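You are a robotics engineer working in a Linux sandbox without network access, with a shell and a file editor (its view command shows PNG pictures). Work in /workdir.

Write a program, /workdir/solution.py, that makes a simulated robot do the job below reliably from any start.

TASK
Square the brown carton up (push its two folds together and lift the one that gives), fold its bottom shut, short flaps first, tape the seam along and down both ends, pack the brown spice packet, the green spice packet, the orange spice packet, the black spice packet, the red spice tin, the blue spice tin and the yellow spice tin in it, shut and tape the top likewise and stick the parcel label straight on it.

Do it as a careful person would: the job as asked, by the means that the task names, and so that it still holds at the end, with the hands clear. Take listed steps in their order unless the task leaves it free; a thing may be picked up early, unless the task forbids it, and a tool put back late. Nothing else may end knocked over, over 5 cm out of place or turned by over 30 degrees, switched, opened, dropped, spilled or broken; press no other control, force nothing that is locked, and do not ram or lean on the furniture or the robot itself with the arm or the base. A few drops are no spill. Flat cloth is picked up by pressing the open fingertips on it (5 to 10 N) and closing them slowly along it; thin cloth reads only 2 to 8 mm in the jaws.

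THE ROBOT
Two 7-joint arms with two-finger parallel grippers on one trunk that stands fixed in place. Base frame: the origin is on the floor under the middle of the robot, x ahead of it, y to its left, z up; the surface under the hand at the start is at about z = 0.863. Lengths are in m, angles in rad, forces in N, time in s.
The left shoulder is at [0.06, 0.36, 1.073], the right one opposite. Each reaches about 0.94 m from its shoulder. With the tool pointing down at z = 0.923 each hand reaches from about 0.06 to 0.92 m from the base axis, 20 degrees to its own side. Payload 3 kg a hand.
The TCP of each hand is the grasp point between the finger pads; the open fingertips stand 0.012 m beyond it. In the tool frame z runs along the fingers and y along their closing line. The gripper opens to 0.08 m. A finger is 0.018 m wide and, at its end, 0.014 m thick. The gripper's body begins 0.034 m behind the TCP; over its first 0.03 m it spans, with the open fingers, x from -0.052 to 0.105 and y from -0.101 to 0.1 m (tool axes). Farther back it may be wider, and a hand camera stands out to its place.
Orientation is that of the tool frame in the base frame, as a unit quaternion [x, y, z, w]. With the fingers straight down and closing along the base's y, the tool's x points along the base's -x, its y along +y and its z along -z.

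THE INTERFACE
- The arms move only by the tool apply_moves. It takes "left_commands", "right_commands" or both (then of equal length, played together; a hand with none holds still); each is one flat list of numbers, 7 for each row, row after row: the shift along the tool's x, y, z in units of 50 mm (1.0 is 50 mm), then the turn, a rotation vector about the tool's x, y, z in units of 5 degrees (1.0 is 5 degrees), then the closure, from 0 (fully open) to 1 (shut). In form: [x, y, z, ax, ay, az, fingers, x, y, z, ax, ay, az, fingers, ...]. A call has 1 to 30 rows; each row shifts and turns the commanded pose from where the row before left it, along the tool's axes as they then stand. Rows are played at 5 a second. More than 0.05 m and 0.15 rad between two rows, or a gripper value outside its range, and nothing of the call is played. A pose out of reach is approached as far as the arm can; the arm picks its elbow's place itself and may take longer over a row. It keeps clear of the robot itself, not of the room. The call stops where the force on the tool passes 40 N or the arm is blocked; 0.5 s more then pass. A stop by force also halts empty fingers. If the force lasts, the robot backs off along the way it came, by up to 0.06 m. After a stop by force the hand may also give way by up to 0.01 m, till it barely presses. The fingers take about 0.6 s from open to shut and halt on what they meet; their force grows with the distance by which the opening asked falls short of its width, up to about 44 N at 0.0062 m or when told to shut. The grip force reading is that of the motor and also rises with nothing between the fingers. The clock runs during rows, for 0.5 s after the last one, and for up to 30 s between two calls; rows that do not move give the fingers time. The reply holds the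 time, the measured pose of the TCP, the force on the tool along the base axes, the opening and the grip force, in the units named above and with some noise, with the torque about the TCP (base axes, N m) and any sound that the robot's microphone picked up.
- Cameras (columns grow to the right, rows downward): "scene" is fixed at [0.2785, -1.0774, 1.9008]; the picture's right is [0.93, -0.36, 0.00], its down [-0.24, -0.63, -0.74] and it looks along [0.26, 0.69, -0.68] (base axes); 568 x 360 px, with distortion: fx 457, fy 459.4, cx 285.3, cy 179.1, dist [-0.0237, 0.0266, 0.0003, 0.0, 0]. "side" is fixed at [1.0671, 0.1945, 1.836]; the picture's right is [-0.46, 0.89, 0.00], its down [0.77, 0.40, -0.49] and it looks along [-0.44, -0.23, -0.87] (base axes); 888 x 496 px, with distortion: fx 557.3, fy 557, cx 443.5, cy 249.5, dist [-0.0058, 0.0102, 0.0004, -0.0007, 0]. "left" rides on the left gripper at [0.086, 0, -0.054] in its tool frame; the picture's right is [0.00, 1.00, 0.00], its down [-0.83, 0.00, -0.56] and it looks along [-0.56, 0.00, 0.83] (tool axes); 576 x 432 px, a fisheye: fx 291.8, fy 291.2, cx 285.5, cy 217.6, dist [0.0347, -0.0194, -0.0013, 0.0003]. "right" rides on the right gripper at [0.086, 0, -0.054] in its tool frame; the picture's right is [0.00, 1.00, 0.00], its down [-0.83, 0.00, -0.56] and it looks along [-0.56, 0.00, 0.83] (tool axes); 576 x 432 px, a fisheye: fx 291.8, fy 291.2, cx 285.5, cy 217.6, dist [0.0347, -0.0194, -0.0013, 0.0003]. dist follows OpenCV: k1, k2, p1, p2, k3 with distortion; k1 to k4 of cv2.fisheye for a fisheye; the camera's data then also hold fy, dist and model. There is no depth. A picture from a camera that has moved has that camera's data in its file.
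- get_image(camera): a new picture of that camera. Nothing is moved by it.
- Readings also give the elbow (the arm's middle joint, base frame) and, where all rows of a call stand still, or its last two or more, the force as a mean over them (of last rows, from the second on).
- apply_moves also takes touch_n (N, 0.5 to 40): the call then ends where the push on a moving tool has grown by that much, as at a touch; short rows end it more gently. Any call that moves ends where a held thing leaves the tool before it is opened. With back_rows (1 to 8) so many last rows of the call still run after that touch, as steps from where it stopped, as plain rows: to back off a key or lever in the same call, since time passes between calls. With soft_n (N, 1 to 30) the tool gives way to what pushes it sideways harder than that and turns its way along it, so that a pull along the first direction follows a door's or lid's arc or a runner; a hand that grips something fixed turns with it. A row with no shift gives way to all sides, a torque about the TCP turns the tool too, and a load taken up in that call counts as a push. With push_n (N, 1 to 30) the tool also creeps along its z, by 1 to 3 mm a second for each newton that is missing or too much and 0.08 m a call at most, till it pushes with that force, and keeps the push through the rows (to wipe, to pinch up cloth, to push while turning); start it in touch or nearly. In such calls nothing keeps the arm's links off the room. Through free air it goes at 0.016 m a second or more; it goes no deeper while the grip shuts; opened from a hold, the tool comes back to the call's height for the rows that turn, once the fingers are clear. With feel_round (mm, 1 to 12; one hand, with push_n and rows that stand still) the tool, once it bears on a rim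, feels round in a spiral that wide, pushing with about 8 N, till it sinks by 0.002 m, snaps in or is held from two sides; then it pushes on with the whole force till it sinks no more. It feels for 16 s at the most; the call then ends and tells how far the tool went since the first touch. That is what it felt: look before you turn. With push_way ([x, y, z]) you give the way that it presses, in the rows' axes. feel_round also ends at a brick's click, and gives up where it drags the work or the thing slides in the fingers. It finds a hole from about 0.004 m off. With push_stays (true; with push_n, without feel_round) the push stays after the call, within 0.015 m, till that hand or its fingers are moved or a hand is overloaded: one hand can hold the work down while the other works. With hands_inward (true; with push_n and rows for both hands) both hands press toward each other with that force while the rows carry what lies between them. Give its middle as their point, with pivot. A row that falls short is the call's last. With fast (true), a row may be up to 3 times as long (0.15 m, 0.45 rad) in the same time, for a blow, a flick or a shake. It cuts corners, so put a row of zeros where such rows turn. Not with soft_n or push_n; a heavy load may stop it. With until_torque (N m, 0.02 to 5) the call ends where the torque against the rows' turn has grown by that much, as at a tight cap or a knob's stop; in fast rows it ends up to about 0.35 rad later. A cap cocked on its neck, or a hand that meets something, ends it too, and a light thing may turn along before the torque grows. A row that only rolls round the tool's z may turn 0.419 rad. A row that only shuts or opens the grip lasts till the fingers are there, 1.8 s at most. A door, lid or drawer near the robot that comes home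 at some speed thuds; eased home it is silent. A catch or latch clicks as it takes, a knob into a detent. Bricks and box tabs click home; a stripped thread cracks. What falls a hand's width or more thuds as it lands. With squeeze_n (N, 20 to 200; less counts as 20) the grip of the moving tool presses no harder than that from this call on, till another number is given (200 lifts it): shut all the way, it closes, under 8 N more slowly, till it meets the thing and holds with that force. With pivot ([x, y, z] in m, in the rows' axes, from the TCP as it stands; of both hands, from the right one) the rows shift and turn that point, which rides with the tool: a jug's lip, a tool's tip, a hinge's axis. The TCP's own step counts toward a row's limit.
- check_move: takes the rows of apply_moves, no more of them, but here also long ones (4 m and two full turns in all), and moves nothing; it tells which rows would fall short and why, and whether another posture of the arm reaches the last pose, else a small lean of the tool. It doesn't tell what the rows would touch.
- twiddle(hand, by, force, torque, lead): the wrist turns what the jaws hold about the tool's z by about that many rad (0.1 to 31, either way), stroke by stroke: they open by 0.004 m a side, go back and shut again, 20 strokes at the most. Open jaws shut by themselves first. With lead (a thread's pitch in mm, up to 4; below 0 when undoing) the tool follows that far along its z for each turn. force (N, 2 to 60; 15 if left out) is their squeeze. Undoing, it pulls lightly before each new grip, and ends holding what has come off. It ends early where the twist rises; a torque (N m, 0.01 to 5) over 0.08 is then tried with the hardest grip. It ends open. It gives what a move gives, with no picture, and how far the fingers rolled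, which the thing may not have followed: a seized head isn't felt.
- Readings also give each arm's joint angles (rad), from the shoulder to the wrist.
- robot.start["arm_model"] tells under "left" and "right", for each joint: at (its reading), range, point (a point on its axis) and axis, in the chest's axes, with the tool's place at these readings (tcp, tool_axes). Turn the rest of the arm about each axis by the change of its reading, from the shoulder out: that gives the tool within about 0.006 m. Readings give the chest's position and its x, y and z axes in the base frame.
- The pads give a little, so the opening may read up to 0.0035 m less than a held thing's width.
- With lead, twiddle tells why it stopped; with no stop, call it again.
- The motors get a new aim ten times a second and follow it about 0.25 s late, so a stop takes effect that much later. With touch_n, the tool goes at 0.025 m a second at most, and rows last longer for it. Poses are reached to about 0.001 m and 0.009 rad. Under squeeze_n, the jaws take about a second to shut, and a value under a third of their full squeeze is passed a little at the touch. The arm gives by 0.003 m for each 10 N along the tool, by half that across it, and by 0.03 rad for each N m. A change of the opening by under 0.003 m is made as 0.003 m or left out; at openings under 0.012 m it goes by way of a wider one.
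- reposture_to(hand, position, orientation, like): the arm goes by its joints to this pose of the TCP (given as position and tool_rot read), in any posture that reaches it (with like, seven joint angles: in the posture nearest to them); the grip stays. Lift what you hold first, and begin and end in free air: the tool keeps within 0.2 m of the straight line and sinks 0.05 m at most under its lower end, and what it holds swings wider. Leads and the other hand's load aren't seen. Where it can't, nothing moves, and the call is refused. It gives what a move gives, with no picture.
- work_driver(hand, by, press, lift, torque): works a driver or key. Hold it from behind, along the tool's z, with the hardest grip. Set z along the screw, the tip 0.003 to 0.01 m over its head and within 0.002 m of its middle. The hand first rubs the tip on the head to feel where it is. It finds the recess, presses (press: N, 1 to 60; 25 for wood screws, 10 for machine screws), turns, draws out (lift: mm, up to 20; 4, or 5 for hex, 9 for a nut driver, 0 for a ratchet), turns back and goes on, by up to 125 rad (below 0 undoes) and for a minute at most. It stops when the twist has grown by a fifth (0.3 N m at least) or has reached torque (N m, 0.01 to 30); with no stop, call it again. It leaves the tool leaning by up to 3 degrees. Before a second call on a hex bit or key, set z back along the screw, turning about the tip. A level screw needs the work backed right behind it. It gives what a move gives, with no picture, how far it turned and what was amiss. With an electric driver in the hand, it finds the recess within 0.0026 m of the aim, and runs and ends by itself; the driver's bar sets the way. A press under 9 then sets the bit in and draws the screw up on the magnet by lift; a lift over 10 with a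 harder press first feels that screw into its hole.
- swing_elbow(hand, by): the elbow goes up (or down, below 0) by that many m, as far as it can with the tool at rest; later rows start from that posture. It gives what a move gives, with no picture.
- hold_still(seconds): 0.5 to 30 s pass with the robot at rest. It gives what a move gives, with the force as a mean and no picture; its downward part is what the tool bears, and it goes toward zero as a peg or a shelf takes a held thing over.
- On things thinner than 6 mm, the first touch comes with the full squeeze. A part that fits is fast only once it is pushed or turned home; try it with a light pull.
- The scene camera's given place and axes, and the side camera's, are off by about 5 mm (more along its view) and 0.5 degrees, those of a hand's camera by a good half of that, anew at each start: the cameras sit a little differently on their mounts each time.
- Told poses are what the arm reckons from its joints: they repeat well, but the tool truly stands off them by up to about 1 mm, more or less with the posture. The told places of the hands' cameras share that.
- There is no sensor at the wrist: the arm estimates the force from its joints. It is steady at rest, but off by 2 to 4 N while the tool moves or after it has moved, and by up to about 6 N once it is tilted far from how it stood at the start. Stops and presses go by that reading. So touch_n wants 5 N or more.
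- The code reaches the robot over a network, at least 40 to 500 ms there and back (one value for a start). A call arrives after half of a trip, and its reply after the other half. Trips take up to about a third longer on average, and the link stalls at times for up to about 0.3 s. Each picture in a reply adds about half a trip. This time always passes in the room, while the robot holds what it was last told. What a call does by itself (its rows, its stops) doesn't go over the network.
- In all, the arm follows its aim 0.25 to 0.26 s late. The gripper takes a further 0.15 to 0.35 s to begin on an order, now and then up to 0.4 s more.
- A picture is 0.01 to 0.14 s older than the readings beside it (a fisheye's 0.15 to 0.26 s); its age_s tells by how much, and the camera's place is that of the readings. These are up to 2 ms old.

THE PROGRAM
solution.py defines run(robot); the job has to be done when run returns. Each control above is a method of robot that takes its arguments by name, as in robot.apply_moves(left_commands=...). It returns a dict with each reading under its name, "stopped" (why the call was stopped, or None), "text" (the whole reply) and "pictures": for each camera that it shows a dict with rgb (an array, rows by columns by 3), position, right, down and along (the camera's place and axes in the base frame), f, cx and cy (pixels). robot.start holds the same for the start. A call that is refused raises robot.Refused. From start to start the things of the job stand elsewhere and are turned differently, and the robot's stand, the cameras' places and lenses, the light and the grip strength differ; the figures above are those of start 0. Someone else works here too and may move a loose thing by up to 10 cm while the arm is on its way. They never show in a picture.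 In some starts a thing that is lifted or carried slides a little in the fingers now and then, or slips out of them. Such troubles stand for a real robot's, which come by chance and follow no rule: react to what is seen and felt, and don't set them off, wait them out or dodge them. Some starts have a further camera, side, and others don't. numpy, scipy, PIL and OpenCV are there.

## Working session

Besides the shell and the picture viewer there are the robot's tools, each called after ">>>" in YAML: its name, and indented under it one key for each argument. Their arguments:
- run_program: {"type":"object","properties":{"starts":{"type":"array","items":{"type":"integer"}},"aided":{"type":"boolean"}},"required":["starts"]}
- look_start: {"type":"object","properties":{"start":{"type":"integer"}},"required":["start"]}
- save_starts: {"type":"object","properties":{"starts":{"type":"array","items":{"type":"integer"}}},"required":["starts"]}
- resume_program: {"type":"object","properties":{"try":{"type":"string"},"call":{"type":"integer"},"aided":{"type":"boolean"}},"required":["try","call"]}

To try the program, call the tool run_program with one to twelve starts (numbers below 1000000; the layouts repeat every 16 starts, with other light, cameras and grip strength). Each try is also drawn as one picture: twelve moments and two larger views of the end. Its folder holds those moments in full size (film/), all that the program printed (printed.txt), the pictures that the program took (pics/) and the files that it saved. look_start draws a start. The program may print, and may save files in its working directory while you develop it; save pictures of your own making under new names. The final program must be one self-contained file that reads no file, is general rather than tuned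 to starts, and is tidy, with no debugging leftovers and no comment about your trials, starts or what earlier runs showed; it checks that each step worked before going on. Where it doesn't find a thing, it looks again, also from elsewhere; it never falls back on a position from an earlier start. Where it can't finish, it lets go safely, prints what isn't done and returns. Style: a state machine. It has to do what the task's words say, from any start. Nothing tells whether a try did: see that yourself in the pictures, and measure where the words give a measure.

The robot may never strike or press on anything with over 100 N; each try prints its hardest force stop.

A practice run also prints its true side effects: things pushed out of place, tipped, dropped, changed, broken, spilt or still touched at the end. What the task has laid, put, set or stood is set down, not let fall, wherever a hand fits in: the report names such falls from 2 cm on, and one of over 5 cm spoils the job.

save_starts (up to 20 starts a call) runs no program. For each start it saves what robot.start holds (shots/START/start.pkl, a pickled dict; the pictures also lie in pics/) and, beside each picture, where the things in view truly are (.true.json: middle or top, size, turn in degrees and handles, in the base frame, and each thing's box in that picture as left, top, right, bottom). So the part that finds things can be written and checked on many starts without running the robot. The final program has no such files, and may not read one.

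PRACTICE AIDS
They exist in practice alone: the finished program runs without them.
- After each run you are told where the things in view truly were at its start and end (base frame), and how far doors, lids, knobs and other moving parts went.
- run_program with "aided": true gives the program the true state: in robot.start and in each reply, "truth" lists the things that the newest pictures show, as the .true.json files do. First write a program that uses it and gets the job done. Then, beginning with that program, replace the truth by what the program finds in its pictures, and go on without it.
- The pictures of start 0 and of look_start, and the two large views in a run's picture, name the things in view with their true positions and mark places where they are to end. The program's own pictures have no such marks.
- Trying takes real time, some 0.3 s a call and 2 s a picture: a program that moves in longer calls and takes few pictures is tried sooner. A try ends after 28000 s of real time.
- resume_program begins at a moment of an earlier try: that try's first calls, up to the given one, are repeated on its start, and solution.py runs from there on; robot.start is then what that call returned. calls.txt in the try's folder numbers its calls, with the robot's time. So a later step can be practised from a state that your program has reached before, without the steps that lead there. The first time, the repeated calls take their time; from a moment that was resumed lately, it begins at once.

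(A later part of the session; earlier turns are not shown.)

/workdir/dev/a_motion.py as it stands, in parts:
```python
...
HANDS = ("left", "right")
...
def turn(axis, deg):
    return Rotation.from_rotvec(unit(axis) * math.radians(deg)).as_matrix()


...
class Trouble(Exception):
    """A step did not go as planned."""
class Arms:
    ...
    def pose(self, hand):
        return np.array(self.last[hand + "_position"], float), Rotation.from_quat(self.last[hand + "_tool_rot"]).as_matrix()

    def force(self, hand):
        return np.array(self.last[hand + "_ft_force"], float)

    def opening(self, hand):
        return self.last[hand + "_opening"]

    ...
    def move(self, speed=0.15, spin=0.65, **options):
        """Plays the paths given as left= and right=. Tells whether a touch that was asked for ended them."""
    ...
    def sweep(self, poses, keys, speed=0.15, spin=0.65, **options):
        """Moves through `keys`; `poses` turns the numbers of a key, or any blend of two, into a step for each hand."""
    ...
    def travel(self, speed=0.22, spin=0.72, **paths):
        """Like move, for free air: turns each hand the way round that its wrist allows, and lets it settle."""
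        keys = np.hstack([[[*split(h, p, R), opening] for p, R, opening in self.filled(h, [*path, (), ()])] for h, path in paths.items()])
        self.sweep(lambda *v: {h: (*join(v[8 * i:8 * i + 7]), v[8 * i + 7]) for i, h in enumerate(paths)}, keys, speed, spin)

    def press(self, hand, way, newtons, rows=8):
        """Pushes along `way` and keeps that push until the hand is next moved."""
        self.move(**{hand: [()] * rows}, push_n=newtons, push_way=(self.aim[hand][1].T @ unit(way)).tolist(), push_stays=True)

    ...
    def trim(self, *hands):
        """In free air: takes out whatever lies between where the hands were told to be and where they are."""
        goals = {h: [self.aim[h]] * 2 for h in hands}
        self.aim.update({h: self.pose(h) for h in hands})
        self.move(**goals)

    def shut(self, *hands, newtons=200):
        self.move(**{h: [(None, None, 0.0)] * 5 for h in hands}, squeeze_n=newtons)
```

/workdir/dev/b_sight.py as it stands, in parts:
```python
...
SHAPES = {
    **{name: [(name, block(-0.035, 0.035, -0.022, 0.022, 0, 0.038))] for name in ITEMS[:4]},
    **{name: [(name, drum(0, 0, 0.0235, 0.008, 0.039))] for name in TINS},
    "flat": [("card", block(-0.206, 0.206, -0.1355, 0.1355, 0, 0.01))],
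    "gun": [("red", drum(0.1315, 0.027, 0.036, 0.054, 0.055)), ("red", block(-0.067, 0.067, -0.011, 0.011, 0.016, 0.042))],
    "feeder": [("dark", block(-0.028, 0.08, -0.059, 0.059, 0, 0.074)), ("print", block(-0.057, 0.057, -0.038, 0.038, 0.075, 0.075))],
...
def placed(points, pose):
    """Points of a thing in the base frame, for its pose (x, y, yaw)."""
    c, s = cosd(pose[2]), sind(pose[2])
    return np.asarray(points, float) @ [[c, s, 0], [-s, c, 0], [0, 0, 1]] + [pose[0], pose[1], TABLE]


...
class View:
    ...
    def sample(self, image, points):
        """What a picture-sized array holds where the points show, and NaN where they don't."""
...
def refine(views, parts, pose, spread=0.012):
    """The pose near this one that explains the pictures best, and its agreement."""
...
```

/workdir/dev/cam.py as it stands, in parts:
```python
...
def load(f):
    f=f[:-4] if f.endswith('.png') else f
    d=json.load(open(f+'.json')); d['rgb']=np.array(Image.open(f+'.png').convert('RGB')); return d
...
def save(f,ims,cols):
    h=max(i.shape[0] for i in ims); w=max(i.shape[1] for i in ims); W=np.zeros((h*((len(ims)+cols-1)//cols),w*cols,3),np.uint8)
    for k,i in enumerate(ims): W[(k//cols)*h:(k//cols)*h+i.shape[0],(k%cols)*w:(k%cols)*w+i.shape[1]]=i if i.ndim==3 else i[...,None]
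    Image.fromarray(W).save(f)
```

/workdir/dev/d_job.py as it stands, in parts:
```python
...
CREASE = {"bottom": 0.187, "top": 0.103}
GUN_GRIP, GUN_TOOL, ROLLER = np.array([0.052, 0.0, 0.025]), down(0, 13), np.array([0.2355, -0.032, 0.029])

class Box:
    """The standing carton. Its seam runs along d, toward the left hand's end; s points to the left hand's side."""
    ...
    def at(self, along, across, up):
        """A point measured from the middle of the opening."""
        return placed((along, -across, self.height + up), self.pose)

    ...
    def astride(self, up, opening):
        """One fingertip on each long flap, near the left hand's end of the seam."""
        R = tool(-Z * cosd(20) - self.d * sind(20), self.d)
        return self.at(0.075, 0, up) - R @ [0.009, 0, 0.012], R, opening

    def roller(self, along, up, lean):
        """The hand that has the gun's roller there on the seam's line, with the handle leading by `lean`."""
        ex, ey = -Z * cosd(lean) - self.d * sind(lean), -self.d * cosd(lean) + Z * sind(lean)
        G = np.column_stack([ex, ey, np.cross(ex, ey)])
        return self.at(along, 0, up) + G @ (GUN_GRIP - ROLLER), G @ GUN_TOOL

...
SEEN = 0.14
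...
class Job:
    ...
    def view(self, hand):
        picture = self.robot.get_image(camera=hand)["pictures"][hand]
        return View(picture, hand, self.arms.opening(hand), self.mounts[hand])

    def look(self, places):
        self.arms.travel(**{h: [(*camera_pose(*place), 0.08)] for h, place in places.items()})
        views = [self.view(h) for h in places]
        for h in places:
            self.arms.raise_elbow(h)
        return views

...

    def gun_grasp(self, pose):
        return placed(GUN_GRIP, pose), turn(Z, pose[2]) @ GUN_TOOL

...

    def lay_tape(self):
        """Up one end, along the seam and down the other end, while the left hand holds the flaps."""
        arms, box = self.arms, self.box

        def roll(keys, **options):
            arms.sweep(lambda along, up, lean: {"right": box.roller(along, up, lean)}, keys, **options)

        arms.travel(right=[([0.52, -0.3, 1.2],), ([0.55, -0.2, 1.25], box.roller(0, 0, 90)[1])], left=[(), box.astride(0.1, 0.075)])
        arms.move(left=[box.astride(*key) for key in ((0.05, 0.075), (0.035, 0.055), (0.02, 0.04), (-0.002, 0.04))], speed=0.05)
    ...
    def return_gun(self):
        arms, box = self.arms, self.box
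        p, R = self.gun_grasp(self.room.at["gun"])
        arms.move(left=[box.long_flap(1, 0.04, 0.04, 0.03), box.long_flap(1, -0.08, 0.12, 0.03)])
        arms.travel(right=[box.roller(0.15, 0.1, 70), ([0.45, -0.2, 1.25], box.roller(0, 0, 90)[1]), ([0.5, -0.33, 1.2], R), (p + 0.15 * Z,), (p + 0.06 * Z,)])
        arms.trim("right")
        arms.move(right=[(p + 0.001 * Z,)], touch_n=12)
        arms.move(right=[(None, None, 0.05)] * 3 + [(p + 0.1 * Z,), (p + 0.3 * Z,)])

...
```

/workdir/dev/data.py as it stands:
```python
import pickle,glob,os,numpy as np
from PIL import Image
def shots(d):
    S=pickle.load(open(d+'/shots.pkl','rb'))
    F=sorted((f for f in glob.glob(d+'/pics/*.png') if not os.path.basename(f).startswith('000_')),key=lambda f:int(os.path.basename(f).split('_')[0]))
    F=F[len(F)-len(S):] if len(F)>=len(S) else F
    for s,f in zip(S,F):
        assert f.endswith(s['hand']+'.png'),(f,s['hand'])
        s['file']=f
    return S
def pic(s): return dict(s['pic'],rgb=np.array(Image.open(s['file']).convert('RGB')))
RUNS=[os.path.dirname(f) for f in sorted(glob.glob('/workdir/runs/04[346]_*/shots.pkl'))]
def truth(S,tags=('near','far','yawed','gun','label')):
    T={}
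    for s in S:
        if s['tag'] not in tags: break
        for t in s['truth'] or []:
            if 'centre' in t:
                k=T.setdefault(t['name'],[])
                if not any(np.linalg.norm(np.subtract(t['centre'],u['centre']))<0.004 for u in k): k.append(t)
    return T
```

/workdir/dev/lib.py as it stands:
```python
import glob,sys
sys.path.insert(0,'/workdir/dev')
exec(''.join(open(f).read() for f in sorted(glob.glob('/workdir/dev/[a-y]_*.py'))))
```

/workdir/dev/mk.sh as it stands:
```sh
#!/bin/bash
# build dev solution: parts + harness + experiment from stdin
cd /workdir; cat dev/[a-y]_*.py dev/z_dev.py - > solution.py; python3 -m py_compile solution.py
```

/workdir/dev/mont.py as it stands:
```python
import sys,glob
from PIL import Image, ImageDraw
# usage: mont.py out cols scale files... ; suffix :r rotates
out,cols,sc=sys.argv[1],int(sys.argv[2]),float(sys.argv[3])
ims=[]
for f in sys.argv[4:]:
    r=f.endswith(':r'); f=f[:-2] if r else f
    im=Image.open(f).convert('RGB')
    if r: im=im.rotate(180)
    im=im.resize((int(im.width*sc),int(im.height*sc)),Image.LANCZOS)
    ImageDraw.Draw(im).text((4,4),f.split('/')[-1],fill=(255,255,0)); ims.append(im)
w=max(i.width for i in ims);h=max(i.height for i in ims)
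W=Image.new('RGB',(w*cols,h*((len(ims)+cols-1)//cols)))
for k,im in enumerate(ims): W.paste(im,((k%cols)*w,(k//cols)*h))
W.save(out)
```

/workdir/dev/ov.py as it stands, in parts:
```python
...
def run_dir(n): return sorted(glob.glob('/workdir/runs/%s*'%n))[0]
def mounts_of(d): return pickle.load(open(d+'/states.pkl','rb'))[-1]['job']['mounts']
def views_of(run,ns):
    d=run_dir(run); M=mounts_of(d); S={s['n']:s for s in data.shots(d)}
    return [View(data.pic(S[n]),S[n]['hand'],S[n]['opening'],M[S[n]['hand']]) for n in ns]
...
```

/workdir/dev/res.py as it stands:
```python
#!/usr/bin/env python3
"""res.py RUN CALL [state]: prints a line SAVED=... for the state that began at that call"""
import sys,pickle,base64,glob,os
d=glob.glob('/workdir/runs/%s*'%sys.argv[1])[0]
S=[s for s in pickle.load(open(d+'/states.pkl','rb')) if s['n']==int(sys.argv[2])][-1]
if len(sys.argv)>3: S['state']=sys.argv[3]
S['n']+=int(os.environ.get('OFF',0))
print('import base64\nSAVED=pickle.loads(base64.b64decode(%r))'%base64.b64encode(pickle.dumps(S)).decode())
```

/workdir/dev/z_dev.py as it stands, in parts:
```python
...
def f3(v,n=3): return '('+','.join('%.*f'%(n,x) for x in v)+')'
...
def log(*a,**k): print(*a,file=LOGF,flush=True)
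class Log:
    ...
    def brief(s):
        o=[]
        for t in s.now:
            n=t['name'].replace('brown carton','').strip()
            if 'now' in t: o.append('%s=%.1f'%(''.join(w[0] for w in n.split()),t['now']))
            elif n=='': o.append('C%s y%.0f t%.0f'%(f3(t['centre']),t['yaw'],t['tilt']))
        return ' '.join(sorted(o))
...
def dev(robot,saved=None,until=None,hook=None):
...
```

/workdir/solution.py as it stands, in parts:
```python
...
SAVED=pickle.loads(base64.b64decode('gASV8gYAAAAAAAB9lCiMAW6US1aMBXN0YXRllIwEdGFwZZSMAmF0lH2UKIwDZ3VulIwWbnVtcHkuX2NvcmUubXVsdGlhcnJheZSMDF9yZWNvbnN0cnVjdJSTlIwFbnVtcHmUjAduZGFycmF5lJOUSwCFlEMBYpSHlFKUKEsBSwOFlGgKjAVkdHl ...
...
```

```bash
cd /workdir && cat > /tmp/e.py <<'E'
from PIL import Image
im=Image.open('runs/057_start18/film.png'); print(im.size)
E
python3 /tmp/e.py; python3 dev/mont.py v/m.png 2 1.3 runs/057_start18/film/11_312s.png runs/057_start18/pics/146_scene.png; tail -n 40 runs/056*/solution.py
```

```text
(1280, 1000)
        return call
    for name in STATES:
        if hasattr(j,name): setattr(j,name,wrapstate(name,getattr(j,name)))
    fc=j.find_carton
    def find_carton(shapes,near):
        pose,key=fc(shapes,near); T={t['name']:t for t in r.now}; o=''
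        if 'brown carton' in T:
            c=T['brown carton']; C=np.array(c['centre']); w=T.get('brown carton back wall'); e=turn(Z,c['yaw'])@X
            if 'flat' in j.room.at: C=C+0.0855*e
            elif c["tilt"]>60 and "brown carton inside" in T: C=np.array(T["brown carton inside"]["top"])
            o='err(%.0f,%.0f,%.1f)'%(*((pose[:2]-C[:2])*1e3),wrap(pose[2]-c['yaw'],0,180))
        log('-- carton %s key %s %s'%(f3(pose),key,o)); return pose,key
    j.find_carton=find_carton
    rf=globals()['refine']
    if hook: hook(j,r)
    try: j.run(state)
    except (Halt,SystemExit): pass
    log('== end @%d'%r.n)
    return j,r
import base64
SAVED=pickle.loads(base64.b64decode('gASV8gYAAAAAAAB9lCiMAW6US2aMBXN0YXRllIwEdGFwZZSMAmF0lH2UKIwDZ3VulIwWbnVtcHkuX2NvcmUubXVsdGlhcnJheZSMDF9yZWNvbnN0cnVjdJSTlIwFbnVtcHmUjAduZGFycmF5lJOUSwCFlEMBYpSHlFKUKEsBSwOFlGgKjAVkdHlwZZSTlIwCZjiUiYiHlFKUKEsDjAE8lE5OTkr/////Sv////9LAHSUYolDGAiToz+ys+E/fOGCgvmc3L8iDheMH1wiQJR0lGKMBmZlZWRlcpRoCWgMSwCFlGgOh5RSlChLAUsDhZRoFolDGHbKnwLD7ec/piENqxnt4r8C1qAv+7fZP5R0lGKMB2xlYWZsZXSUaAloDEsAhZRoDoeUUpQoSwFLA4WUaBaJQxjiSO5gF/nqP0PmPwedA8G/nGKren7//7+UdJRijAVicm93bpRoCWgMSwCFlGgOh5RSlChLAUsDhZRoFolDGM91WaxrTuc/1Oh3+RPXxD8Jlez+R3VYQJR0lGKMBWdyZWVulGgJaAxLAIWUaA6HlFKUKEsBSwOFlGgWiUMYVLgehetR4D9Hc8fTwqjTPwAAAAAAgFZAlHSUYowGb3JhbmdllGgJaAxLAIWUaA6HlFKUKEsBSwOFlGgWiUMYZdfhksA36j+6ktG6k6/NP16l+oHyshXAlHSUYowFYmxhY2uUaAloDEsAhZRoDoeUUpQoSwFLA4WUaBaJQxhLdptscTjkP3ym+gb229Y/OLLUZpi5OUCUdJRijANyZWSUaAloDEsAhZRoDoeUUpQoSwFLA4WUaBaJQxhWdAx+6s7iP4Cx53YG2cw/X9dUThcSLUCUdJRijARibHVllGgJaAxLAIWUaA6HlFKUKEsBSwOFlGgWiUMYxgMljVpo3D+g1SMx5k7LPwCht0P1ZRtAlHSUYowGeWVsbG93lGgJaAxLAIWUaA6HlFKUKEsBSwOFlGgWiUMYArPZXNZb5T/O0QBjZ8zRPyN42UwnEylAlHSUYowEb3BlbpRoCWgMSwCFlGgOh5RSlChLAUsDhZRoE4wCZjiUiYiHlFKUKEsDaBdOTk5K/////0r/////SwB0lGKJQxiEk9k7SxrhPx7ePJmdY5Q/9fyct6dUZUCUdJRidYwFZWRnZXOUaAeMBnNjYWxhcpSTlGgTjAJmOJSJiIeUUpQoSwNoF05OTkr/////Sv////9LAHSUYkMIcz0K16NwzT+UhpRSlGhnaGpDCOIMYW1cQt0/lIaUUpSGlIwDYm94lGgJaAxLAIWUaA6HlFKUKEsBSwOFlGhhiUMYhJPZO0sa4T8e3jyZnWOUP/X8nLenVGVAlHSUYkc/x++dsi0OVoaUjANhaW2UfZQojARsZWZ0lGgJaAxLAIWUaA6HlFKUKEsBSwOFlGhhiUMYABci/L/j4T8iD7HhIajFP6XdDnN00PI/lHSUYmgJaAxLAIWUaA6HlFKUKEsBSwNLA4aUaGGJQ0jdjgg3oQTCP38TRPkOk+8/UNrCvzTOtL+UhmVNIljrP1Hawr80zsS/fhNE+Q6T37/////////fvwAAAAAAAAAAq0xY6Hq267+UdJRihpSMBXJpZ2h0lGgJaAxLAIWUaA6HlFKUKEsBSwOFlGhhiUMYCBCRe9ZQ4D+a12F7Oo/Av6XdDnN00PI/lHSUYmgJaAxLAIWUaA6HlFK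UKEsBSwNLA4aUaGGJQ0jdjgg3oQTCv38TRPkOk++/UNrCvzTOtD+UhmVNIljrv1Hawr80zsQ/fhNE+Q6T3z/////////fvwAAAAAAAAAAq0xY6Hq267+UdJRihpR1jAR0b2xklH2UKGh9Rz+0euFHrhR7aItHP7R64UeuFHt1jANqb2KUfZQojAZtb3VudHOUfZQoaH1oCWgMSwCFlGgOh5RSlChLAUsGhZRoFolDMHaM8i3y210/w70RI2qbUb8TnsJ4NyZxvymb/dXtt2e/YSKez7RdYb+QTuVaZs1PP5R0lGJoi2gJaAxLAIWUaA6HlFKUKEsBSwaFlGgWiUMwAvbklJHbQz/S3sv8Dr1lP8RIhgnpXGq/smSY+0rcdL/CQ+HrZE9jP5MU+9Mfs2k/lHSUYnWMBHNpZGWUjAZib3R0b22UjAZwYWNrZWSUXZSMB2F0dGVtcHSUSwCMBHBhdGiUaAloDEsAhZRoDoeUUpQoSwFLAUsDhpRoFolDGAB5KxmxCuM/RJIg0UxTtb8G/hgkO8dZwJR0lGKMBHR1YmWUaAloDEsAhZRoDoeUUpQoSwFLA4WUaBOMAmY4lImIh5RSlChLA2gXTk5OSv////9K/////0sAdJRiiUMYHPmqUMiP4z8OyfCOK/CMv7BpKT2+1lnAlHSUYnV1Lg=='))
def run(robot):
    def hook(j,r):
        def tape():
            arms=j.arms; box=Box((0.5375,0.018,170),0.187); arms.aim={h:arms.pose(h) for h in HANDS}; arms.told_opening={'left':0.04,'right':0}
            r.quiet=True
            def roll(keys, **o): arms.sweep(lambda a,u,l:{"right":box.roller(a,u,l)},keys,**o)
            def rep(tag):
                L=arms.last; g=[t for t in r.now if 'gun' in t['name']]
                p,R=arms.pose('right'); G=R@GUN_TOOL.T; ro=p+G@(ROLLER-GUN_GRIP)-box.at(0,0,0)
                log(tag,'ro %.4f %.4f'%(ro@box.d,ro[2]),'F %.1f %.1f'%(-(np.array(L.get('right_mean force',L['right_ft_force']))-F0)@box.d,L['right_ft_force'][2]),'Tq %.2f'%((np.array(L['right_torque'])-T0)@box.s),'o',L['right_opening'],[l for l in L['text'].split('\n') if 'heard' in l],r.brief()[:30],g and g[0]['centre'])
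            roll([(-0.15,-0.075,-5)]*4); F0=arms.force('right'); T0=np.array(arms.last['right_torque']); r.get_image(camera='left')
            up=-0.075
            for a in (-0.138,-0.135,-0.132,-0.129,-0.126,-0.122,-0.118):
                roll([(a,up,-5)]*4,speed=0.03); rep('in %.3f'%a)
                up+=0.009; roll([(a,up,-5)]*4,speed=0.03); rep('   up')
            roll([(-0.15,up,-5)]*4,speed=0.03); rep('out'); r.get_image(camera='left')
            raise Halt
        j.tape=tape
    dev(robot,SAVED,hook=hook)
```

View /workdir/runs/057_start18/film.png

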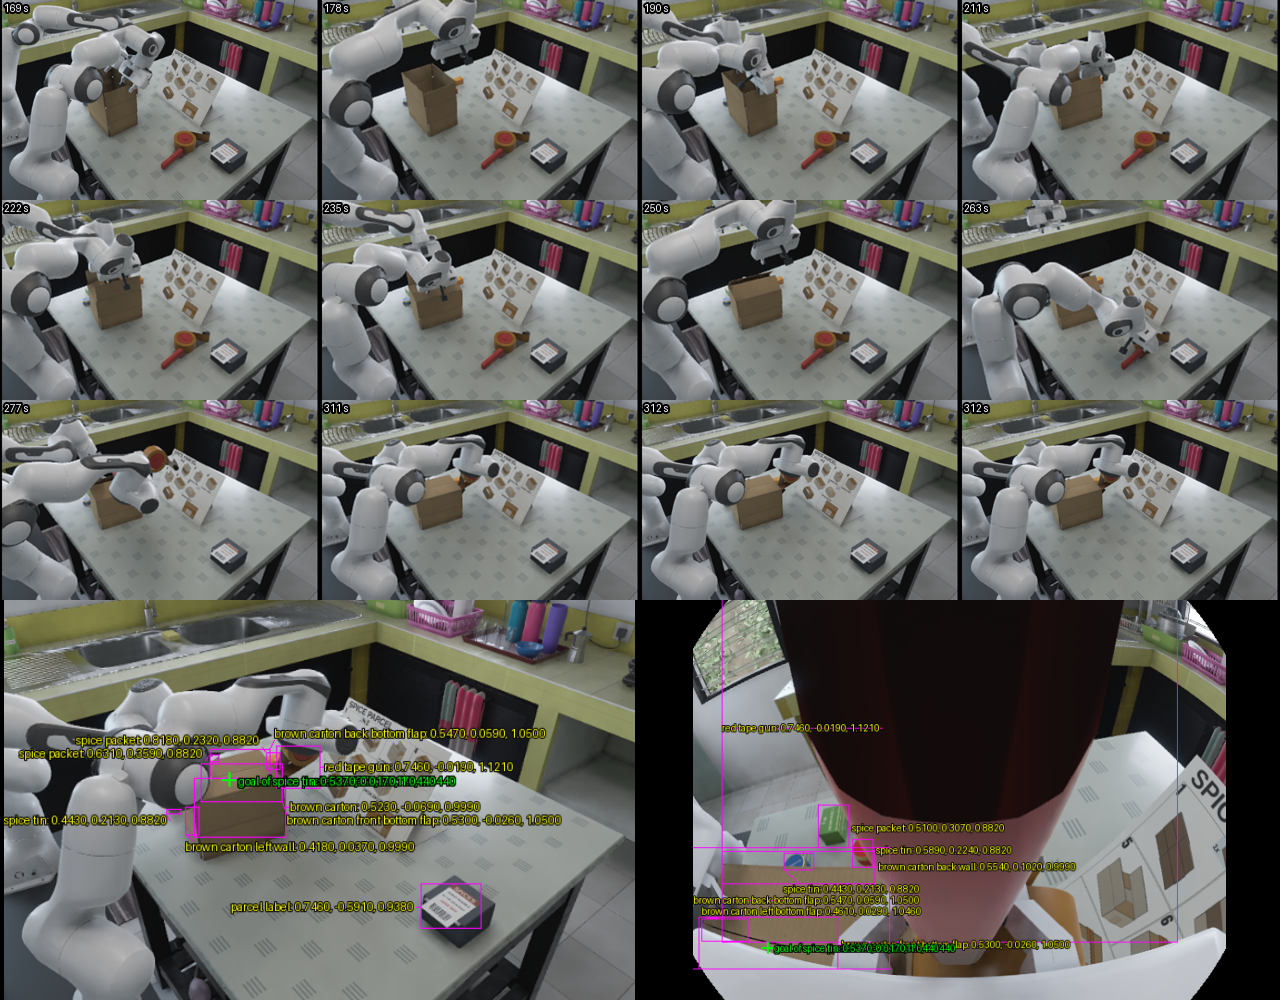

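```bash
cd /workdir && grep -ho "grip[a-z_ ]*[:=] *[0-9.]*" runs/04[456]*/log.txt | sort | uniq -c | head; grep -h "o0.022" runs/045_start18/log.txt | head -3 | cut -c1-300; for d in runs/04[456]*; do echo $d $(grep -o " g[0-9.]*" $d/log.txt | tr -d ' g' | sort -n | tail -1); done | tr '\n' ';'; python3 - <<'E'
import json
for l in open('/workdir/runs/057_start18/readings.txt'):
    d=json.loads(l)
    if d['n'] in (96,97,104): print(d['n'],d['right_grip_force'])
E
cat start0/pics/000_side.json | head -c 300; python3 -c "
import pickle
s=pickle.load(open('/workdir/shots/3/start.pkl','rb')); print(s.keys()); print(s['text'][:1500])"
```

```text
runs/044_start17;runs/044_start18;runs/044_start19;runs/044_start20;runs/044_start21;runs/044_start22;runs/044_start23;runs/044_start24;runs/045_start18;runs/045_start19;runs/045_start21;runs/045_start24;runs/046_start37;runs/046_start39;runs/046_start41;runs/046_start42;runs/046_start43;runs/046_start44;runs/046_start45;runs/046_start46;runs/046_start47;96 21.3
97 20.9
104 20.8
{"position": [1.0671, 0.1945, 1.836], "right": [-0.4601, 0.8879, 0.0], "down": [0.7736, 0.4008, -0.4908], "along": [-0.4358, -0.2258, -0.8713], "f": 557.3, "cx": 443.5, "cy": 249.5, "fy": 557.0, "dist": [-0.0058, 0.0102, 0.0004, -0.0007, 0], "model": "radial", "age_s": 0.093}dict_keys(['stopped', 'text', 't', 'left_position', 'left_tool_rot', 'left_ft_force', 'left_torque', 'left_opening', 'left_grip_force', 'left_joint angles', 'left_elbow', 'right_position', 'right_tool_rot', 'right_ft_force', 'right_torque', 'right_opening', 'right_grip_force', 'right_joint angles', 'right_elbow', 'chest position', 'chest axes', 'pictures', 'arm_model'])
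t: 0.0
left_position: [0.5687, 0.4079, 1.1937]
left_tool_rot: [0.0, 1.0, 0.0, 0.0]
left_ft_force: [0.0, 0.0, 0.0]
left_torque: [0.0, 0.0, 0.0]
left_opening: 0.0801
left_grip_force: 0.0
left_joint angles: [-0.12, -0.164, 0.024, 1.941, 0.003, 1.365, -0.098]
left_elbow: [0.0901, 0.3619, 1.3979]
right_position: [0.5566, -0.1002, 1.1967]
right_tool_rot: [0.0, 1.0, 0.0, 0.0]
right_ft_force: [0.0, 0.0, 0.0]
right_torque: [0.0, 0.0, 0.0]
right_opening: 0.0801
right_grip_force: 0.1
right_joint angles: [0.384, -0.007, 0.098, 1.754, 0.0, 1.396, 0.482]
right_elbow: [0.1309, -0.3229, 1.3901]
chest position: [0.0, 0.0001, 1.0731]
chest axes: [[1.0, 0.0, 0.0], [0.0, 1.0, 0.0], [0.0, 0.0, 1.0]]
```

```bash
cd /workdir && for d in runs/04[45]*; do echo $d $(grep -i "grip" $d/log.txt | head -2 | cut -c1-150); done; grep -n "gun" runs/045_start18/log.txt | head -5 | cut -c1-250;  tail -n 12 runs/045_start19/log.txt | cut -c1-200
```

```text
runs/044_start17
runs/044_start18
runs/044_start19
runs/044_start20
runs/044_start21
runs/044_start22
runs/044_start23
runs/044_start24
runs/045_start18 took t12 (-0,-1,-1) tilt 0 grip 20.6 0.0432 t16 (0,-0,-2) tilt 0 grip 21.2 0.0432
runs/045_start19 took t10 (-1,-0,-1) tilt 0 grip 18.3 0.0432 t13 (-1,0,-1) tilt 0 grip 18.1 0.0432
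runs/045_start21 took t11 (-0,1,-0) tilt 0 grip 18.7 0.0432 t14 (-0,-0,-0) tilt 0 grip 17.8 0.0432
runs/045_start24 took t11 (-1,0,-1) tilt 0 grip 17.5 0.0433 t14 (-1,1,-0) tilt 0 grip 17.4 0.0433
37:gun t215 (-44,17,6) tilt 0 grip 20.7 0.0221
gun t174 (-44,18,6) tilt 0 grip 32.9 0.0221
   t176 (-45,18,5) tilt 0 grip 32.9 0.0221
   t179 (-45,18,6) tilt 0 grip 33.2 0.0221
   t181 (-45,18,6) tilt 0 grip 33.3 0.0221
   t184 (-45,18,6) tilt 0 grip 32.6 0.0221
   J [0.644, -0.33, -0.428, 1.953, -0.075, 1.724, 0.251] [0.449, -0.108, -0.305, 2.321, 1.857, 1.501, 0.522]
  v t192 (-45,17,6) tilt 115 grip 33.2 0.0221
  v t194 (-45,18,5) tilt 115 grip 32.9 0.0221
  v t196 (-45,17,6) tilt 115 grip 33.5 0.0221
  v t198 (-44,17,6) tilt 115 grip 32.6 0.0221
  v t200 (-44,17,5) tilt 115 grip 33.2 0.0221
  back t207 (-44,18,6) tilt 1 grip 32.8 0.0221
```

```bash
cd /workdir && for d in runs/04[45]*; do echo $d $(grep "^gun" $d/log.txt | head -1 | cut -c1-150); done; python3 - <<'E'
import pickle,glob
for d in sorted(glob.glob('/workdir/runs/044*')):
    import re
    t=open(d+'/log.txt').read()
    print(d[-8:],re.findall(r'gun.{0,80}',t)[:1])
E
ls runs/044_start17; head -c 600 runs/044_start17/calls.txt
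```

```text
runs/044_start17
runs/044_start18
runs/044_start19
runs/044_start20
runs/044_start21
runs/044_start22
runs/044_start23
runs/044_start24
runs/045_start18 gun t215 (-44,17,6) tilt 0 grip 20.7 0.0221
runs/045_start19 gun t174 (-44,18,6) tilt 0 grip 32.9 0.0221
runs/045_start21 gun t151 (-45,17,6) tilt 0 grip 23.5 0.022
runs/045_start24 gun t113 (-46,17,5) tilt 0 grip 35.9 0.022
_start17 ['gun [0.557, -0.502, 0.892] 3.0 0']
_start18 ['gun [0.645, -0.414, 0.892] 9.0 0']
_start19 ['gun [0.606, -0.338, 0.892] 11.0 0']
_start20 ['gun [0.53, -0.39, 0.892] 13.0 0']
_start21 ['gun [0.569, -0.419, 0.892] 2.0 0']
_start22 ['gun [0.585, -0.377, 0.892] 15.0 0']
_start23 ['gun [0.646, -0.314, 0.892] 10.0 0']
_start24 ['gun [0.667, -0.405, 0.892] 6.0 0']
calls.txt
film
film.png
log.txt
pics
printed.txt
shots.pkl
solution.py
1 1.9 s apply_moves
2 2.3 s get_image
3 2.9 s get_image
4 6.1 s apply_moves
5 6.5 s get_image
6 7.1 s get_image
7 10.4 s apply_moves
8 10.8 s get_image
9 12.5 s apply_moves
10 12.8 s get_image
11 15.1 s apply_moves
12 17.1 s apply_moves
13 17.5 s get_image
14 19.3 s apply_moves
15 19.7 s get_image
16 26.7 s apply_moves
17 30.0 s apply_moves
18 30.4 s get_image
19 31.8 s apply_moves
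20 34.1 s apply_moves
21 37.4 s apply_moves
22 40.1 s apply_moves
23 40.4 s get_image
24 43.3 s apply_moves
25 43.6 s get_image
26 45.3 s apply_moves
27 47.2 s apply_moves
28 49.9 s apply_moves
29 55.7 s apply_moves
```

```bash
cd /workdir && (OFF=17 dev/res.py 054 86; cat <<'E'
def run(robot):
    def hook(j,r):
        def tape():
            arms=j.arms; box=j.box=Box((0.5375,0.018,170),0.187); arms.aim={h:arms.pose(h) for h in HANDS}; arms.told_opening={'left':0.04,'right':0}
            r.quiet=True
            def roll(keys, **o): arms.sweep(lambda a,u,l:{"right":box.roller(a,u,l)},keys,**o)
            def rep(tag):
                L=arms.last
                p,R=arms.pose('right'); G=R@GUN_TOOL.T; ro=p+G@(ROLLER-GUN_GRIP)-box.at(0,0,0)
                log(tag,'ro %.4f %.4f'%(ro@box.d,ro[2]),'F %.1f %.1f'%(-(arms.force('right')-F0)@box.d,L['right_ft_force'][2]),'Tq %.2f'%((np.array(L['right_torque'])-T0)@box.s),'o',L['right_opening'],arms.heard,r.brief()[:30]); arms.heard=''
            roll([(-0.15,-0.085,-5)]*4); F0=arms.force('right'); T0=np.array(arms.last['right_torque'])
            up=-0.085
            for out,inn in ((-0.134,-0.124),(-0.134,-0.118)):
              for i in range(5):
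                roll([(out,up,-5),(out,up+0.007,-5),(inn,up+0.007,-5),(inn,up+0.007,-5),(out,up+0.007,-5)],speed=0.1); up+=0.007; rep('dab %.3f'%inn)
            roll([(-0.134,up,-5),(-0.15,up,-5),(-0.15,up,-5)],speed=0.03); rep('out')
            roll([(-0.15,up,-5),(-0.17,0.1,10),(-0.2,0.15,45)],speed=0.1); rep('away')
            arms.travel(right=[([0.55, -0.2, 1.25], box.roller(0, 0, 90)[1])])
            arms.move(left=[box.astride(0.1,0.075)],speed=0.08)
            j.look({'left':((0.78,0.1,1.2),170,35)})
            raise Halt
        j.tape=tape
    dev(robot,SAVED,hook=hook)
E
) | dev/mk.sh
```

```text
(no output)
```

>>> resume_program:
  try: "054_start18"
  call: 102

```text
start 18: the program ran to its end; ended at 332 s after 19 calls; force stops 0; side effects: parcel gun is still touched; picture: runs/058_start18/film.png
truly, at the start (base frame, m): brown carton middle [0.689, -0.019, 0.865], turned -90.0 degrees; spice packet middle [0.726, 0.163, 0.882], turned -81.0 degrees; brown carton inside top [0.644, -0.019, 0.951], turned -90.0 degrees; spice packet middle [0.905, 0.153, 0.882], turned -33.0 degrees; spice packet middle [0.818, 0.232, 0.882], turned -5.0 degrees; spice packet middle [0.631, 0.359, 0.882], turned -154.0 degrees; spice tin middle [0.589, 0.224, 0.882], turned 125.0 degrees; spice tin middle [0.443, 0.213, 0.882], turned -155.0 degrees; spice tin middle [0.667, 0.278, 0.882], turned -15.0 degrees; parcel label middle [0.746, -0.591, 0.938], turned -89.0 degrees; brown carton back bottom flap middle [0.596, -0.19, 0.875], turned to 0.0 degrees (shut 90.0, open 0.0); brown carton right bottom flap middle [0.601, -0.225, 0.868], turned to -0.0 degrees (shut 90.0, open 0.0); brown carton front bottom flap middle [0.595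, -0.02, 0.865], turned to 0.0 degrees (shut 90.0, open 0.0); brown carton left bottom flap middle [0.598, 0.015, 0.872], turned to 0.0 degrees (shut 90.0, open 0.0); brown carton back wall middle [0.69, -0.189, 0.875], turned to 178.0 degrees (shut 90.0, open 0.0); brown carton left wall middle [0.688, 0.016, 0.872], turned to 2.0 degrees (shut 90.0, open 0.0)
truly, at the end (base frame, m): brown carton middle [0.522, -0.068, 0.999], turned -10.0 degrees; spice packet middle [0.726, 0.163, 0.882], turned -81.0 degrees; brown carton inside top [0.537, 0.018, 1.044], turned -10.0 degrees; spice packet middle [0.51, 0.307, 0.882], turned -90.0 degrees; spice packet middle [0.818, 0.232, 0.882], turned -5.0 degrees; spice packet middle [0.631, 0.359, 0.882], turned -154.0 degrees; spice tin middle [0.589, 0.224, 0.882], turned 125.0 degrees; spice tin middle [0.443, 0.213, 0.882], turned -155.0 degrees; spice tin middle [0.667, 0.278, 0.882], turned -15.0 degrees; parcel label middle [0.746, -0.591, 0.938], turned -89.0 degrees; red tape gun middle [0.604, -0.213, 1.268], turned -7.0 degrees; brown carton back bottom flap middle [0.548, 0.069, 1.076], turned to 52.9 degrees (shut 90.0, open 0.0); brown carton right bottom flap middle [0.615, 0.004, 1.048], turned to 88.0 degrees (shut 90.0, open 0.0); brown carton right wall middle [0.658, -0.003, 0.999], turned to 89.2 degrees (shut 90.0, open 0.0); brown carton back wall middle [0.554, 0.103, 0.999], turned to 90.8 degrees (shut 90.0, open 0.0); brown carton front bottom flap middle [0.528, -0.034, 1.076], turned to 53.1 degrees (shut 90.0, open 0.0)
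truly, parts that move: brown carton back bottom flap turns from 90 (shut) to 0 (open) degrees: 0 at the start, 0 to 90.3 on the way, 52.9 at the end; brown carton right bottom flap turns from 90 (shut) to 0 (open) degrees: -0 at the start, -0 to 88 on the way, 88 at the end; brown carton front bottom flap turns from 90 (shut) to 0 (open) degrees: 0 at the start, 0 to 90.3 on the way, 53.1 at the end; brown carton left bottom flap turns from 90 (shut) to 0 (open) degrees: 0 at the start, 0 to 90 on the way, 88 at the end; brown carton back wall turns from 90 (shut) to 0 (open) degrees: 178 at the start, 90.8 to 178 on the way, 90.8 at the end; brown carton left wall turns from 90 (shut) to 0 (open) degrees: 2 at the start, 2 to 89.2 on the way, 89.2 at the end; brown carton right wall turns from 90 (shut) to 0 (open) degrees: 89.2 at the start, 89.2 to 89.2 on the way, 89.2 at the end
```

```bash
cd /workdir && cat runs/058*/log.txt | cut -c1-200; ls runs/058*/pics; python3 dev/mont.py v/m.png 1 1.5 $(ls runs/058*/pics/*left.png | tail -1):r
```

```text
#104 hold_still t291 L(0.4698,0.0300,1.0661) F(-2.5,0.5,13.3) o0.0386 R(0.7342,-0.0151,1.1700) F(-1.7,-3.0,-3.1) o0.0221   
dab -0.124 ro -0.1345 -0.0775 F -0.2 -4.0 Tq -0.35 o 0.0221  
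dab -0.124 ro -0.1339 -0.0707 F 0.5 -2.0 Tq -0.32 o 0.0224  
dab -0.124 ro -0.1340 -0.0637 F 1.4 -3.0 Tq -0.47 o 0.0224  
dab -0.124 ro -0.1338 -0.0571 F 0.2 -3.6 Tq -0.38 o 0.0224  
dab -0.124 ro -0.1338 -0.0493 F 0.7 -4.7 Tq -0.25 o 0.0224  
dab -0.118 ro -0.1339 -0.0425 F 0.5 -2.1 Tq -0.35 o 0.0224  
dab -0.118 ro -0.1342 -0.0351 F -0.0 -2.8 Tq -0.40 o 0.0224 heard: rip 
dab -0.118 ro -0.1346 -0.0291 F 0.8 -3.3 Tq -0.40 o 0.0224  
dab -0.118 ro -0.1347 -0.0213 F 1.1 -3.9 Tq -0.44 o 0.0224 heard: rip 
dab -0.118 ro -0.1342 -0.0142 F 1.2 -3.3 Tq -0.46 o 0.0224  
out ro -0.1489 -0.0143 F -1.2 -3.8 Tq -0.03 o 0.0221  
away ro -0.1990 0.1489 F 2.6 -5.3 Tq 0.10 o 0.0221 heard: snap 
== end @122
157_left.json
157_left.png
```

View /workdir/v/m.png

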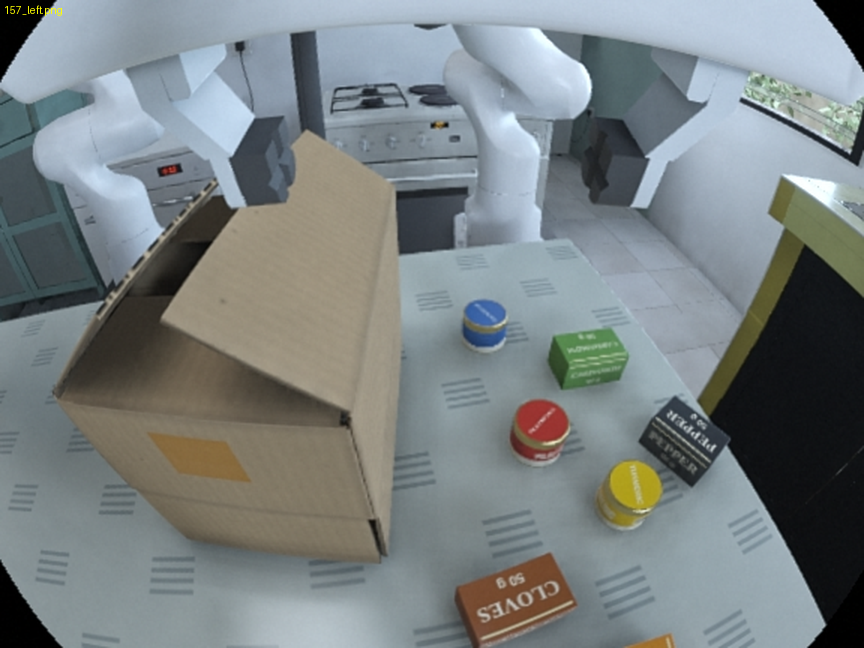

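```bash
cd /workdir && cat > /tmp/e.py <<'E'
exec(open('/workdir/dev/ov.py').read())
d=run_dir('057'); S=pickle.load(open(d+'/states.pkl','rb'))[-1]
v,=views_of('057',[92]); pose=S['at']['gun']; pose=refine([v],SHAPES['gun'],pose)[0]; print(pose)
ims=[]
for h in (0.04,):
    g=np.stack(np.meshgrid(np.arange(-0.08,0.27,0.0004),np.arange(0.1,-0.07,-0.0004),[h]),-1)[:,:,0]
    P=placed(g,pose); v.hidden[:]=False
    im=np.dstack([np.nan_to_num(v.sample(np.float32(v.picture['rgb'][...,k]),P)) for k in range(3)]).astype(np.uint8).copy()
    for x in np.arange(0,0.26,0.02): cv2.line(im,(int((x+0.08)/0.0004),0),(int((x+0.08)/0.0004),20),(0,0,0)); cv2.putText(im,'%d'%round(x*1000),(int((x+0.08)/0.0004),35),0,0.4,(0,0,0))
    ims.append(im)
raw=np.ascontiguousarray(v.picture['rgb'][::-1,::-1]); raw=cv2.resize(raw,(ims[0].shape[1],int(432*ims[0].shape[1]/576)))
Image.fromarray(np.vstack(ims+[raw])).save('/workdir/v/m.png')
E
python3 /tmp/e.py
```

```text
[ 0.55284303 -0.44705557  9.12034242]
```

View /workdir/v/m.png

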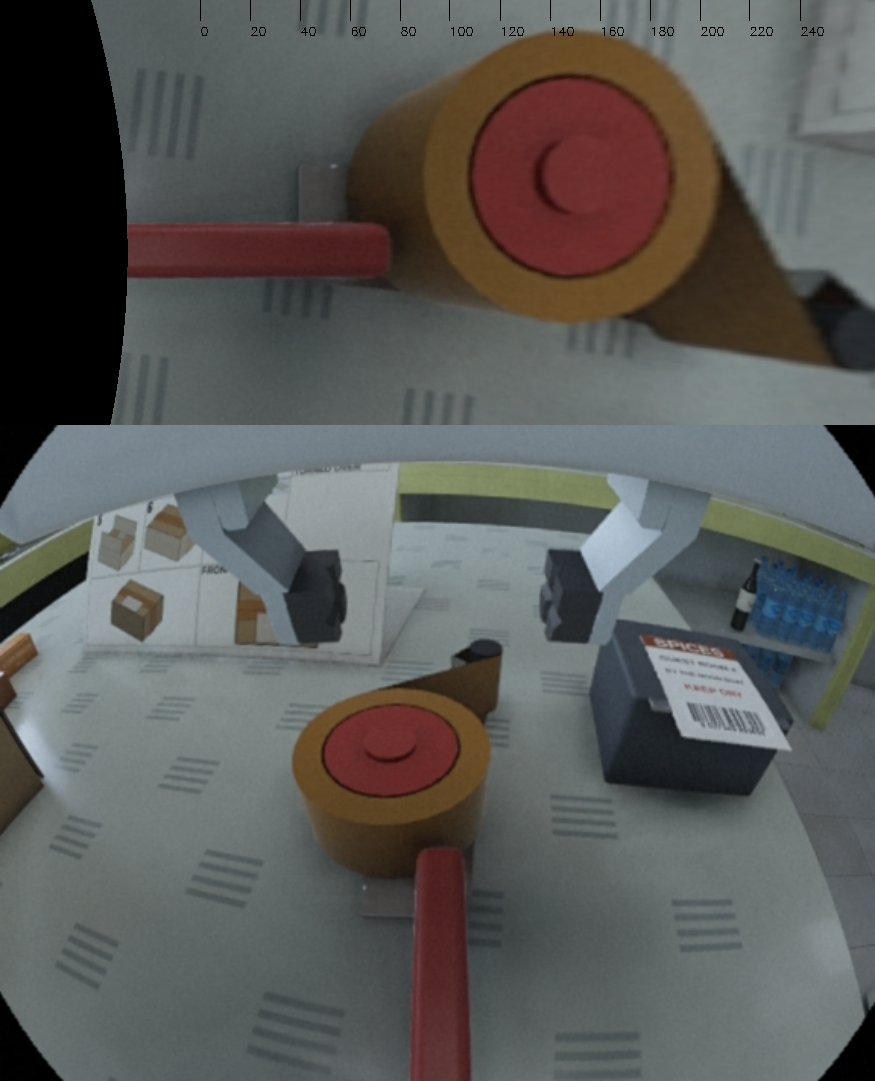

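```bash
cd /workdir && python3 - <<'E'
p='dev/d_job.py'; s=open(p).read()
s=s.replace("np.array([0.052, 0.0, 0.025])","np.array([0.067, 0.0, 0.025])")
a=s.index('    def gun_grasp'); b=s.index('    def lay_tape')
s=s[:a]+'''    def gun_grasp(self, back=0.0):
        pose = self.room.at["gun"]
        return placed(GUN_GRIP - back * X, pose), turn(Z, pose[2]) @ GUN_TOOL

    def take_gun(self):
        """Grips the handle with one finger up against the roll, which braces the gun in the jaws."""
        arms, room = self.arms, self.room
        p, R = self.gun_grasp(0.015)
        arms.travel(right=[(p + 0.3 * Z, R, 0.05), (p + 0.15 * Z,)])
        pose, score = refine([self.view("right")], SHAPES["gun"], room.at["gun"])
        if score < 2 * SEEN:
            raise Trouble("the tape gun is not where it was")
        room.at["gun"] = pose
        p, R = self.gun_grasp(0.015)
        arms.move(right=[(p + 0.06 * Z, R)])
        arms.trim("right")
        if arms.move(right=[(p,)], touch_n=8):
            raise Trouble("the hand met something on its way to the tape gun")
        p, R = self.gun_grasp(-0.005)
        arms.move(right=[(None, None, 0.028)] * 3 + [(p,), (), ()], speed=0.02)
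        arms.shut("right")
        if not 0.018 < arms.opening("right") < 0.025:
            raise Trouble("the tape gun is not in the fingers")
        arms.move(right=[(p + 0.03 * Z,), (p + 0.25 * Z,)], speed=0.1)

'''+s[b:]
s=s.replace('''        p, R = self.gun_grasp(self.room.at["gun"])
        arms.move(left=[box.long''','''        p, R = self.gun_grasp()
        arms.move(left=[box.long''')
s=s.replace('''[(None, None, 0.05)] * 3 + [(p + 0.1 * Z,), (p + 0.3 * Z,)])''','''[(None, None, 0.04)] * 3 + [self.gun_grasp(0.012), (p + 0.1 * Z,), (p + 0.3 * Z,)])''')
open(p,'w').write(s)
E
(dev/res.py 054 86; cat <<'E'
def run(robot):
    def hook(j,r):
        def lay_tape():
            arms=j.arms; box=j.box
            def roll(keys, **o): arms.sweep(lambda a,u,l:{"right":box.roller(a,u,l)},keys,**o)
            def rep(tag):
                L=arms.last; g=[t for t in r.now if 'gun' in t['name']]
                p,R=arms.pose('right'); G=R@GUN_TOOL.T; ro=p+G@(ROLLER-GUN_GRIP)-box.at(0,0,0)
                log(tag,'ro %.4f %.4f'%(ro@box.d,ro[2]),'F %.1f %.1f'%(-(arms.force('right')-F0)@box.d,L['right_ft_force'][2]),'Tq %.2f'%((np.array(L['right_torque'])-T0)@box.s),'o',L['right_opening'],arms.heard,g and f3(G.T@(g[0]['centre']-p),4)); arms.heard=''
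            arms.travel(right=[([0.52, -0.3, 1.2],), ([0.55, -0.2, 1.25], box.roller(0, 0, 90)[1])], left=[(), box.astride(0.1, 0.075)])
            arms.move(left=[box.astride(*key) for key in ((0.05, 0.075), (0.035, 0.055), (0.02, 0.04), (-0.002, 0.04))], speed=0.05)
            arms.press("left", -Z, 14)
            arms.travel(right=[box.roller(-0.2, 0.15, 45)])
            roll([(-0.2, 0.15, 45), (-0.16, 0.06, -5), (-0.15, -0.085, -5)])
            arms.trim("right")
            r.quiet=True
            roll([(-0.15,-0.085,-5)]*4); F0=arms.force('right'); T0=np.array(arms.last['right_torque']); r.get_image(camera='right'); rep('free')
            up=-0.085
            for a in (-0.135,-0.131,-0.127,-0.123):
                roll([(a,up,-5)]*4,speed=0.03); rep('in %.3f'%a)
                roll([(a,up,-5),(a,up+0.018,-5)],speed=0.03); up+=0.018; rep('   up')
            roll([(-0.15,up,-5)]*4,speed=0.03);r.get_image(camera='right'); rep('out')
            raise Halt
        j.lay_tape=lay_tape
    dev(robot,SAVED,hook=hook)
E
) | dev/mk.sh
```

```text
(no output)
```

>>> resume_program:
  try: "054_start18"
  call: 86
  aided: true

```text
start 18: the program ran to its end; ended at 316 s after 30 calls; force stops 0; side effects: parcel back bottom is still touched; parcel front bottom is still touched; parcel gun is still touched; picture: runs/059_start18/film.png
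truly, at the start (base frame, m): brown carton middle [0.689, -0.019, 0.865], turned -90.0 degrees; spice packet middle [0.726, 0.163, 0.882], turned -81.0 degrees; brown carton inside top [0.644, -0.019, 0.951], turned -90.0 degrees; spice packet middle [0.905, 0.153, 0.882], turned -33.0 degrees; spice packet middle [0.818, 0.232, 0.882], turned -5.0 degrees; spice packet middle [0.631, 0.359, 0.882], turned -154.0 degrees; spice tin middle [0.589, 0.224, 0.882], turned 125.0 degrees; spice tin middle [0.443, 0.213, 0.882], turned -155.0 degrees; spice tin middle [0.667, 0.278, 0.882], turned -15.0 degrees; parcel label middle [0.746, -0.591, 0.938], turned -89.0 degrees; brown carton back bottom flap middle [0.596, -0.19, 0.875], turned to 0.0 degrees (shut 90.0, open 0.0); brown carton right bottom flap middle [0.601, -0.225, 0.868], turned to -0.0 degrees (shut 90.0, open 0.0); brown carton front bottom flap middle [0.595, -0.02, 0.865], turned to 0.0 degrees (shut 90.0, open 0.0); brown carton left bottom flap middle [0.598, 0.015, 0.872], turned to 0.0 degrees (shut 90.0, open 0.0); brown carton back wall middle [0.69, -0.189, 0.875], turned to 178.0 degrees (shut 90.0, open 0.0); brown carton left wall middle [0.688, 0.016, 0.872], turned to 2.0 degrees (shut 90.0, open 0.0)
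truly, at the end (base frame, m): brown carton middle [0.523, -0.069, 0.999], turned -10.0 degrees; spice packet middle [0.726, 0.163, 0.882], turned -81.0 degrees; brown carton inside top [0.537, 0.016, 1.044], turned -10.0 degrees; spice packet middle [0.51, 0.307, 0.882], turned -90.0 degrees; spice packet middle [0.818, 0.232, 0.882], turned -5.0 degrees; spice packet middle [0.631, 0.359, 0.882], turned -154.0 degrees; spice tin middle [0.589, 0.224, 0.882], turned 125.0 degrees; spice tin middle [0.443, 0.213, 0.882], turned -155.0 degrees; spice tin middle [0.667, 0.278, 0.882], turned -15.0 degrees; parcel label middle [0.746, -0.591, 0.938], turned -89.0 degrees; brown carton left bottom flap middle [0.461, 0.029, 1.046], turned to 90.0 degrees (shut 90.0, open 0.0); red tape gun middle [0.746, -0.02, 1.171], turned 144.0 degrees; brown carton left wall middle [0.418, 0.037, 0.999], turned to 89.1 degrees (shut 90.0, open 0.0); brown carton back bottom flap middle [0.547, 0.059, 1.05], turned to 90.3 degrees (shut 90.0, open 0.0); brown carton front bottom flap middle [0.53, -0.027, 1.05], turned to 90.3 degrees (shut 90.0, open 0.0); brown carton back wall middle [0.554, 0.102, 0.999], turned to 90.9 degrees (shut 90.0, open 0.0)
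truly, parts that move: brown carton back bottom flap turns from 90 (shut) to 0 (open) degrees: 0 at the start, 0 to 90.3 on the way, 90.3 at the end; brown carton right bottom flap turns from 90 (shut) to 0 (open) degrees: -0 at the start, -0 to 90 on the way, 90 at the end; brown carton front bottom flap turns from 90 (shut) to 0 (open) degrees: 0 at the start, 0 to 90.3 on the way, 90.3 at the end; brown carton left bottom flap turns from 90 (shut) to 0 (open) degrees: 0 at the start, 0 to 90 on the way, 90 at the end; brown carton back wall turns from 90 (shut) to 0 (open) degrees: 178 at the start, 90.9 to 178 on the way, 90.9 at the end; brown carton left wall turns from 90 (shut) to 0 (open) degrees: 2 at the start, 2 to 89.1 on the way, 89.1 at the end; brown carton right wall turns from 90 (shut) to 0 (open) degrees: 89 at the start, 89 to 89 on the way, 89 at the end
```

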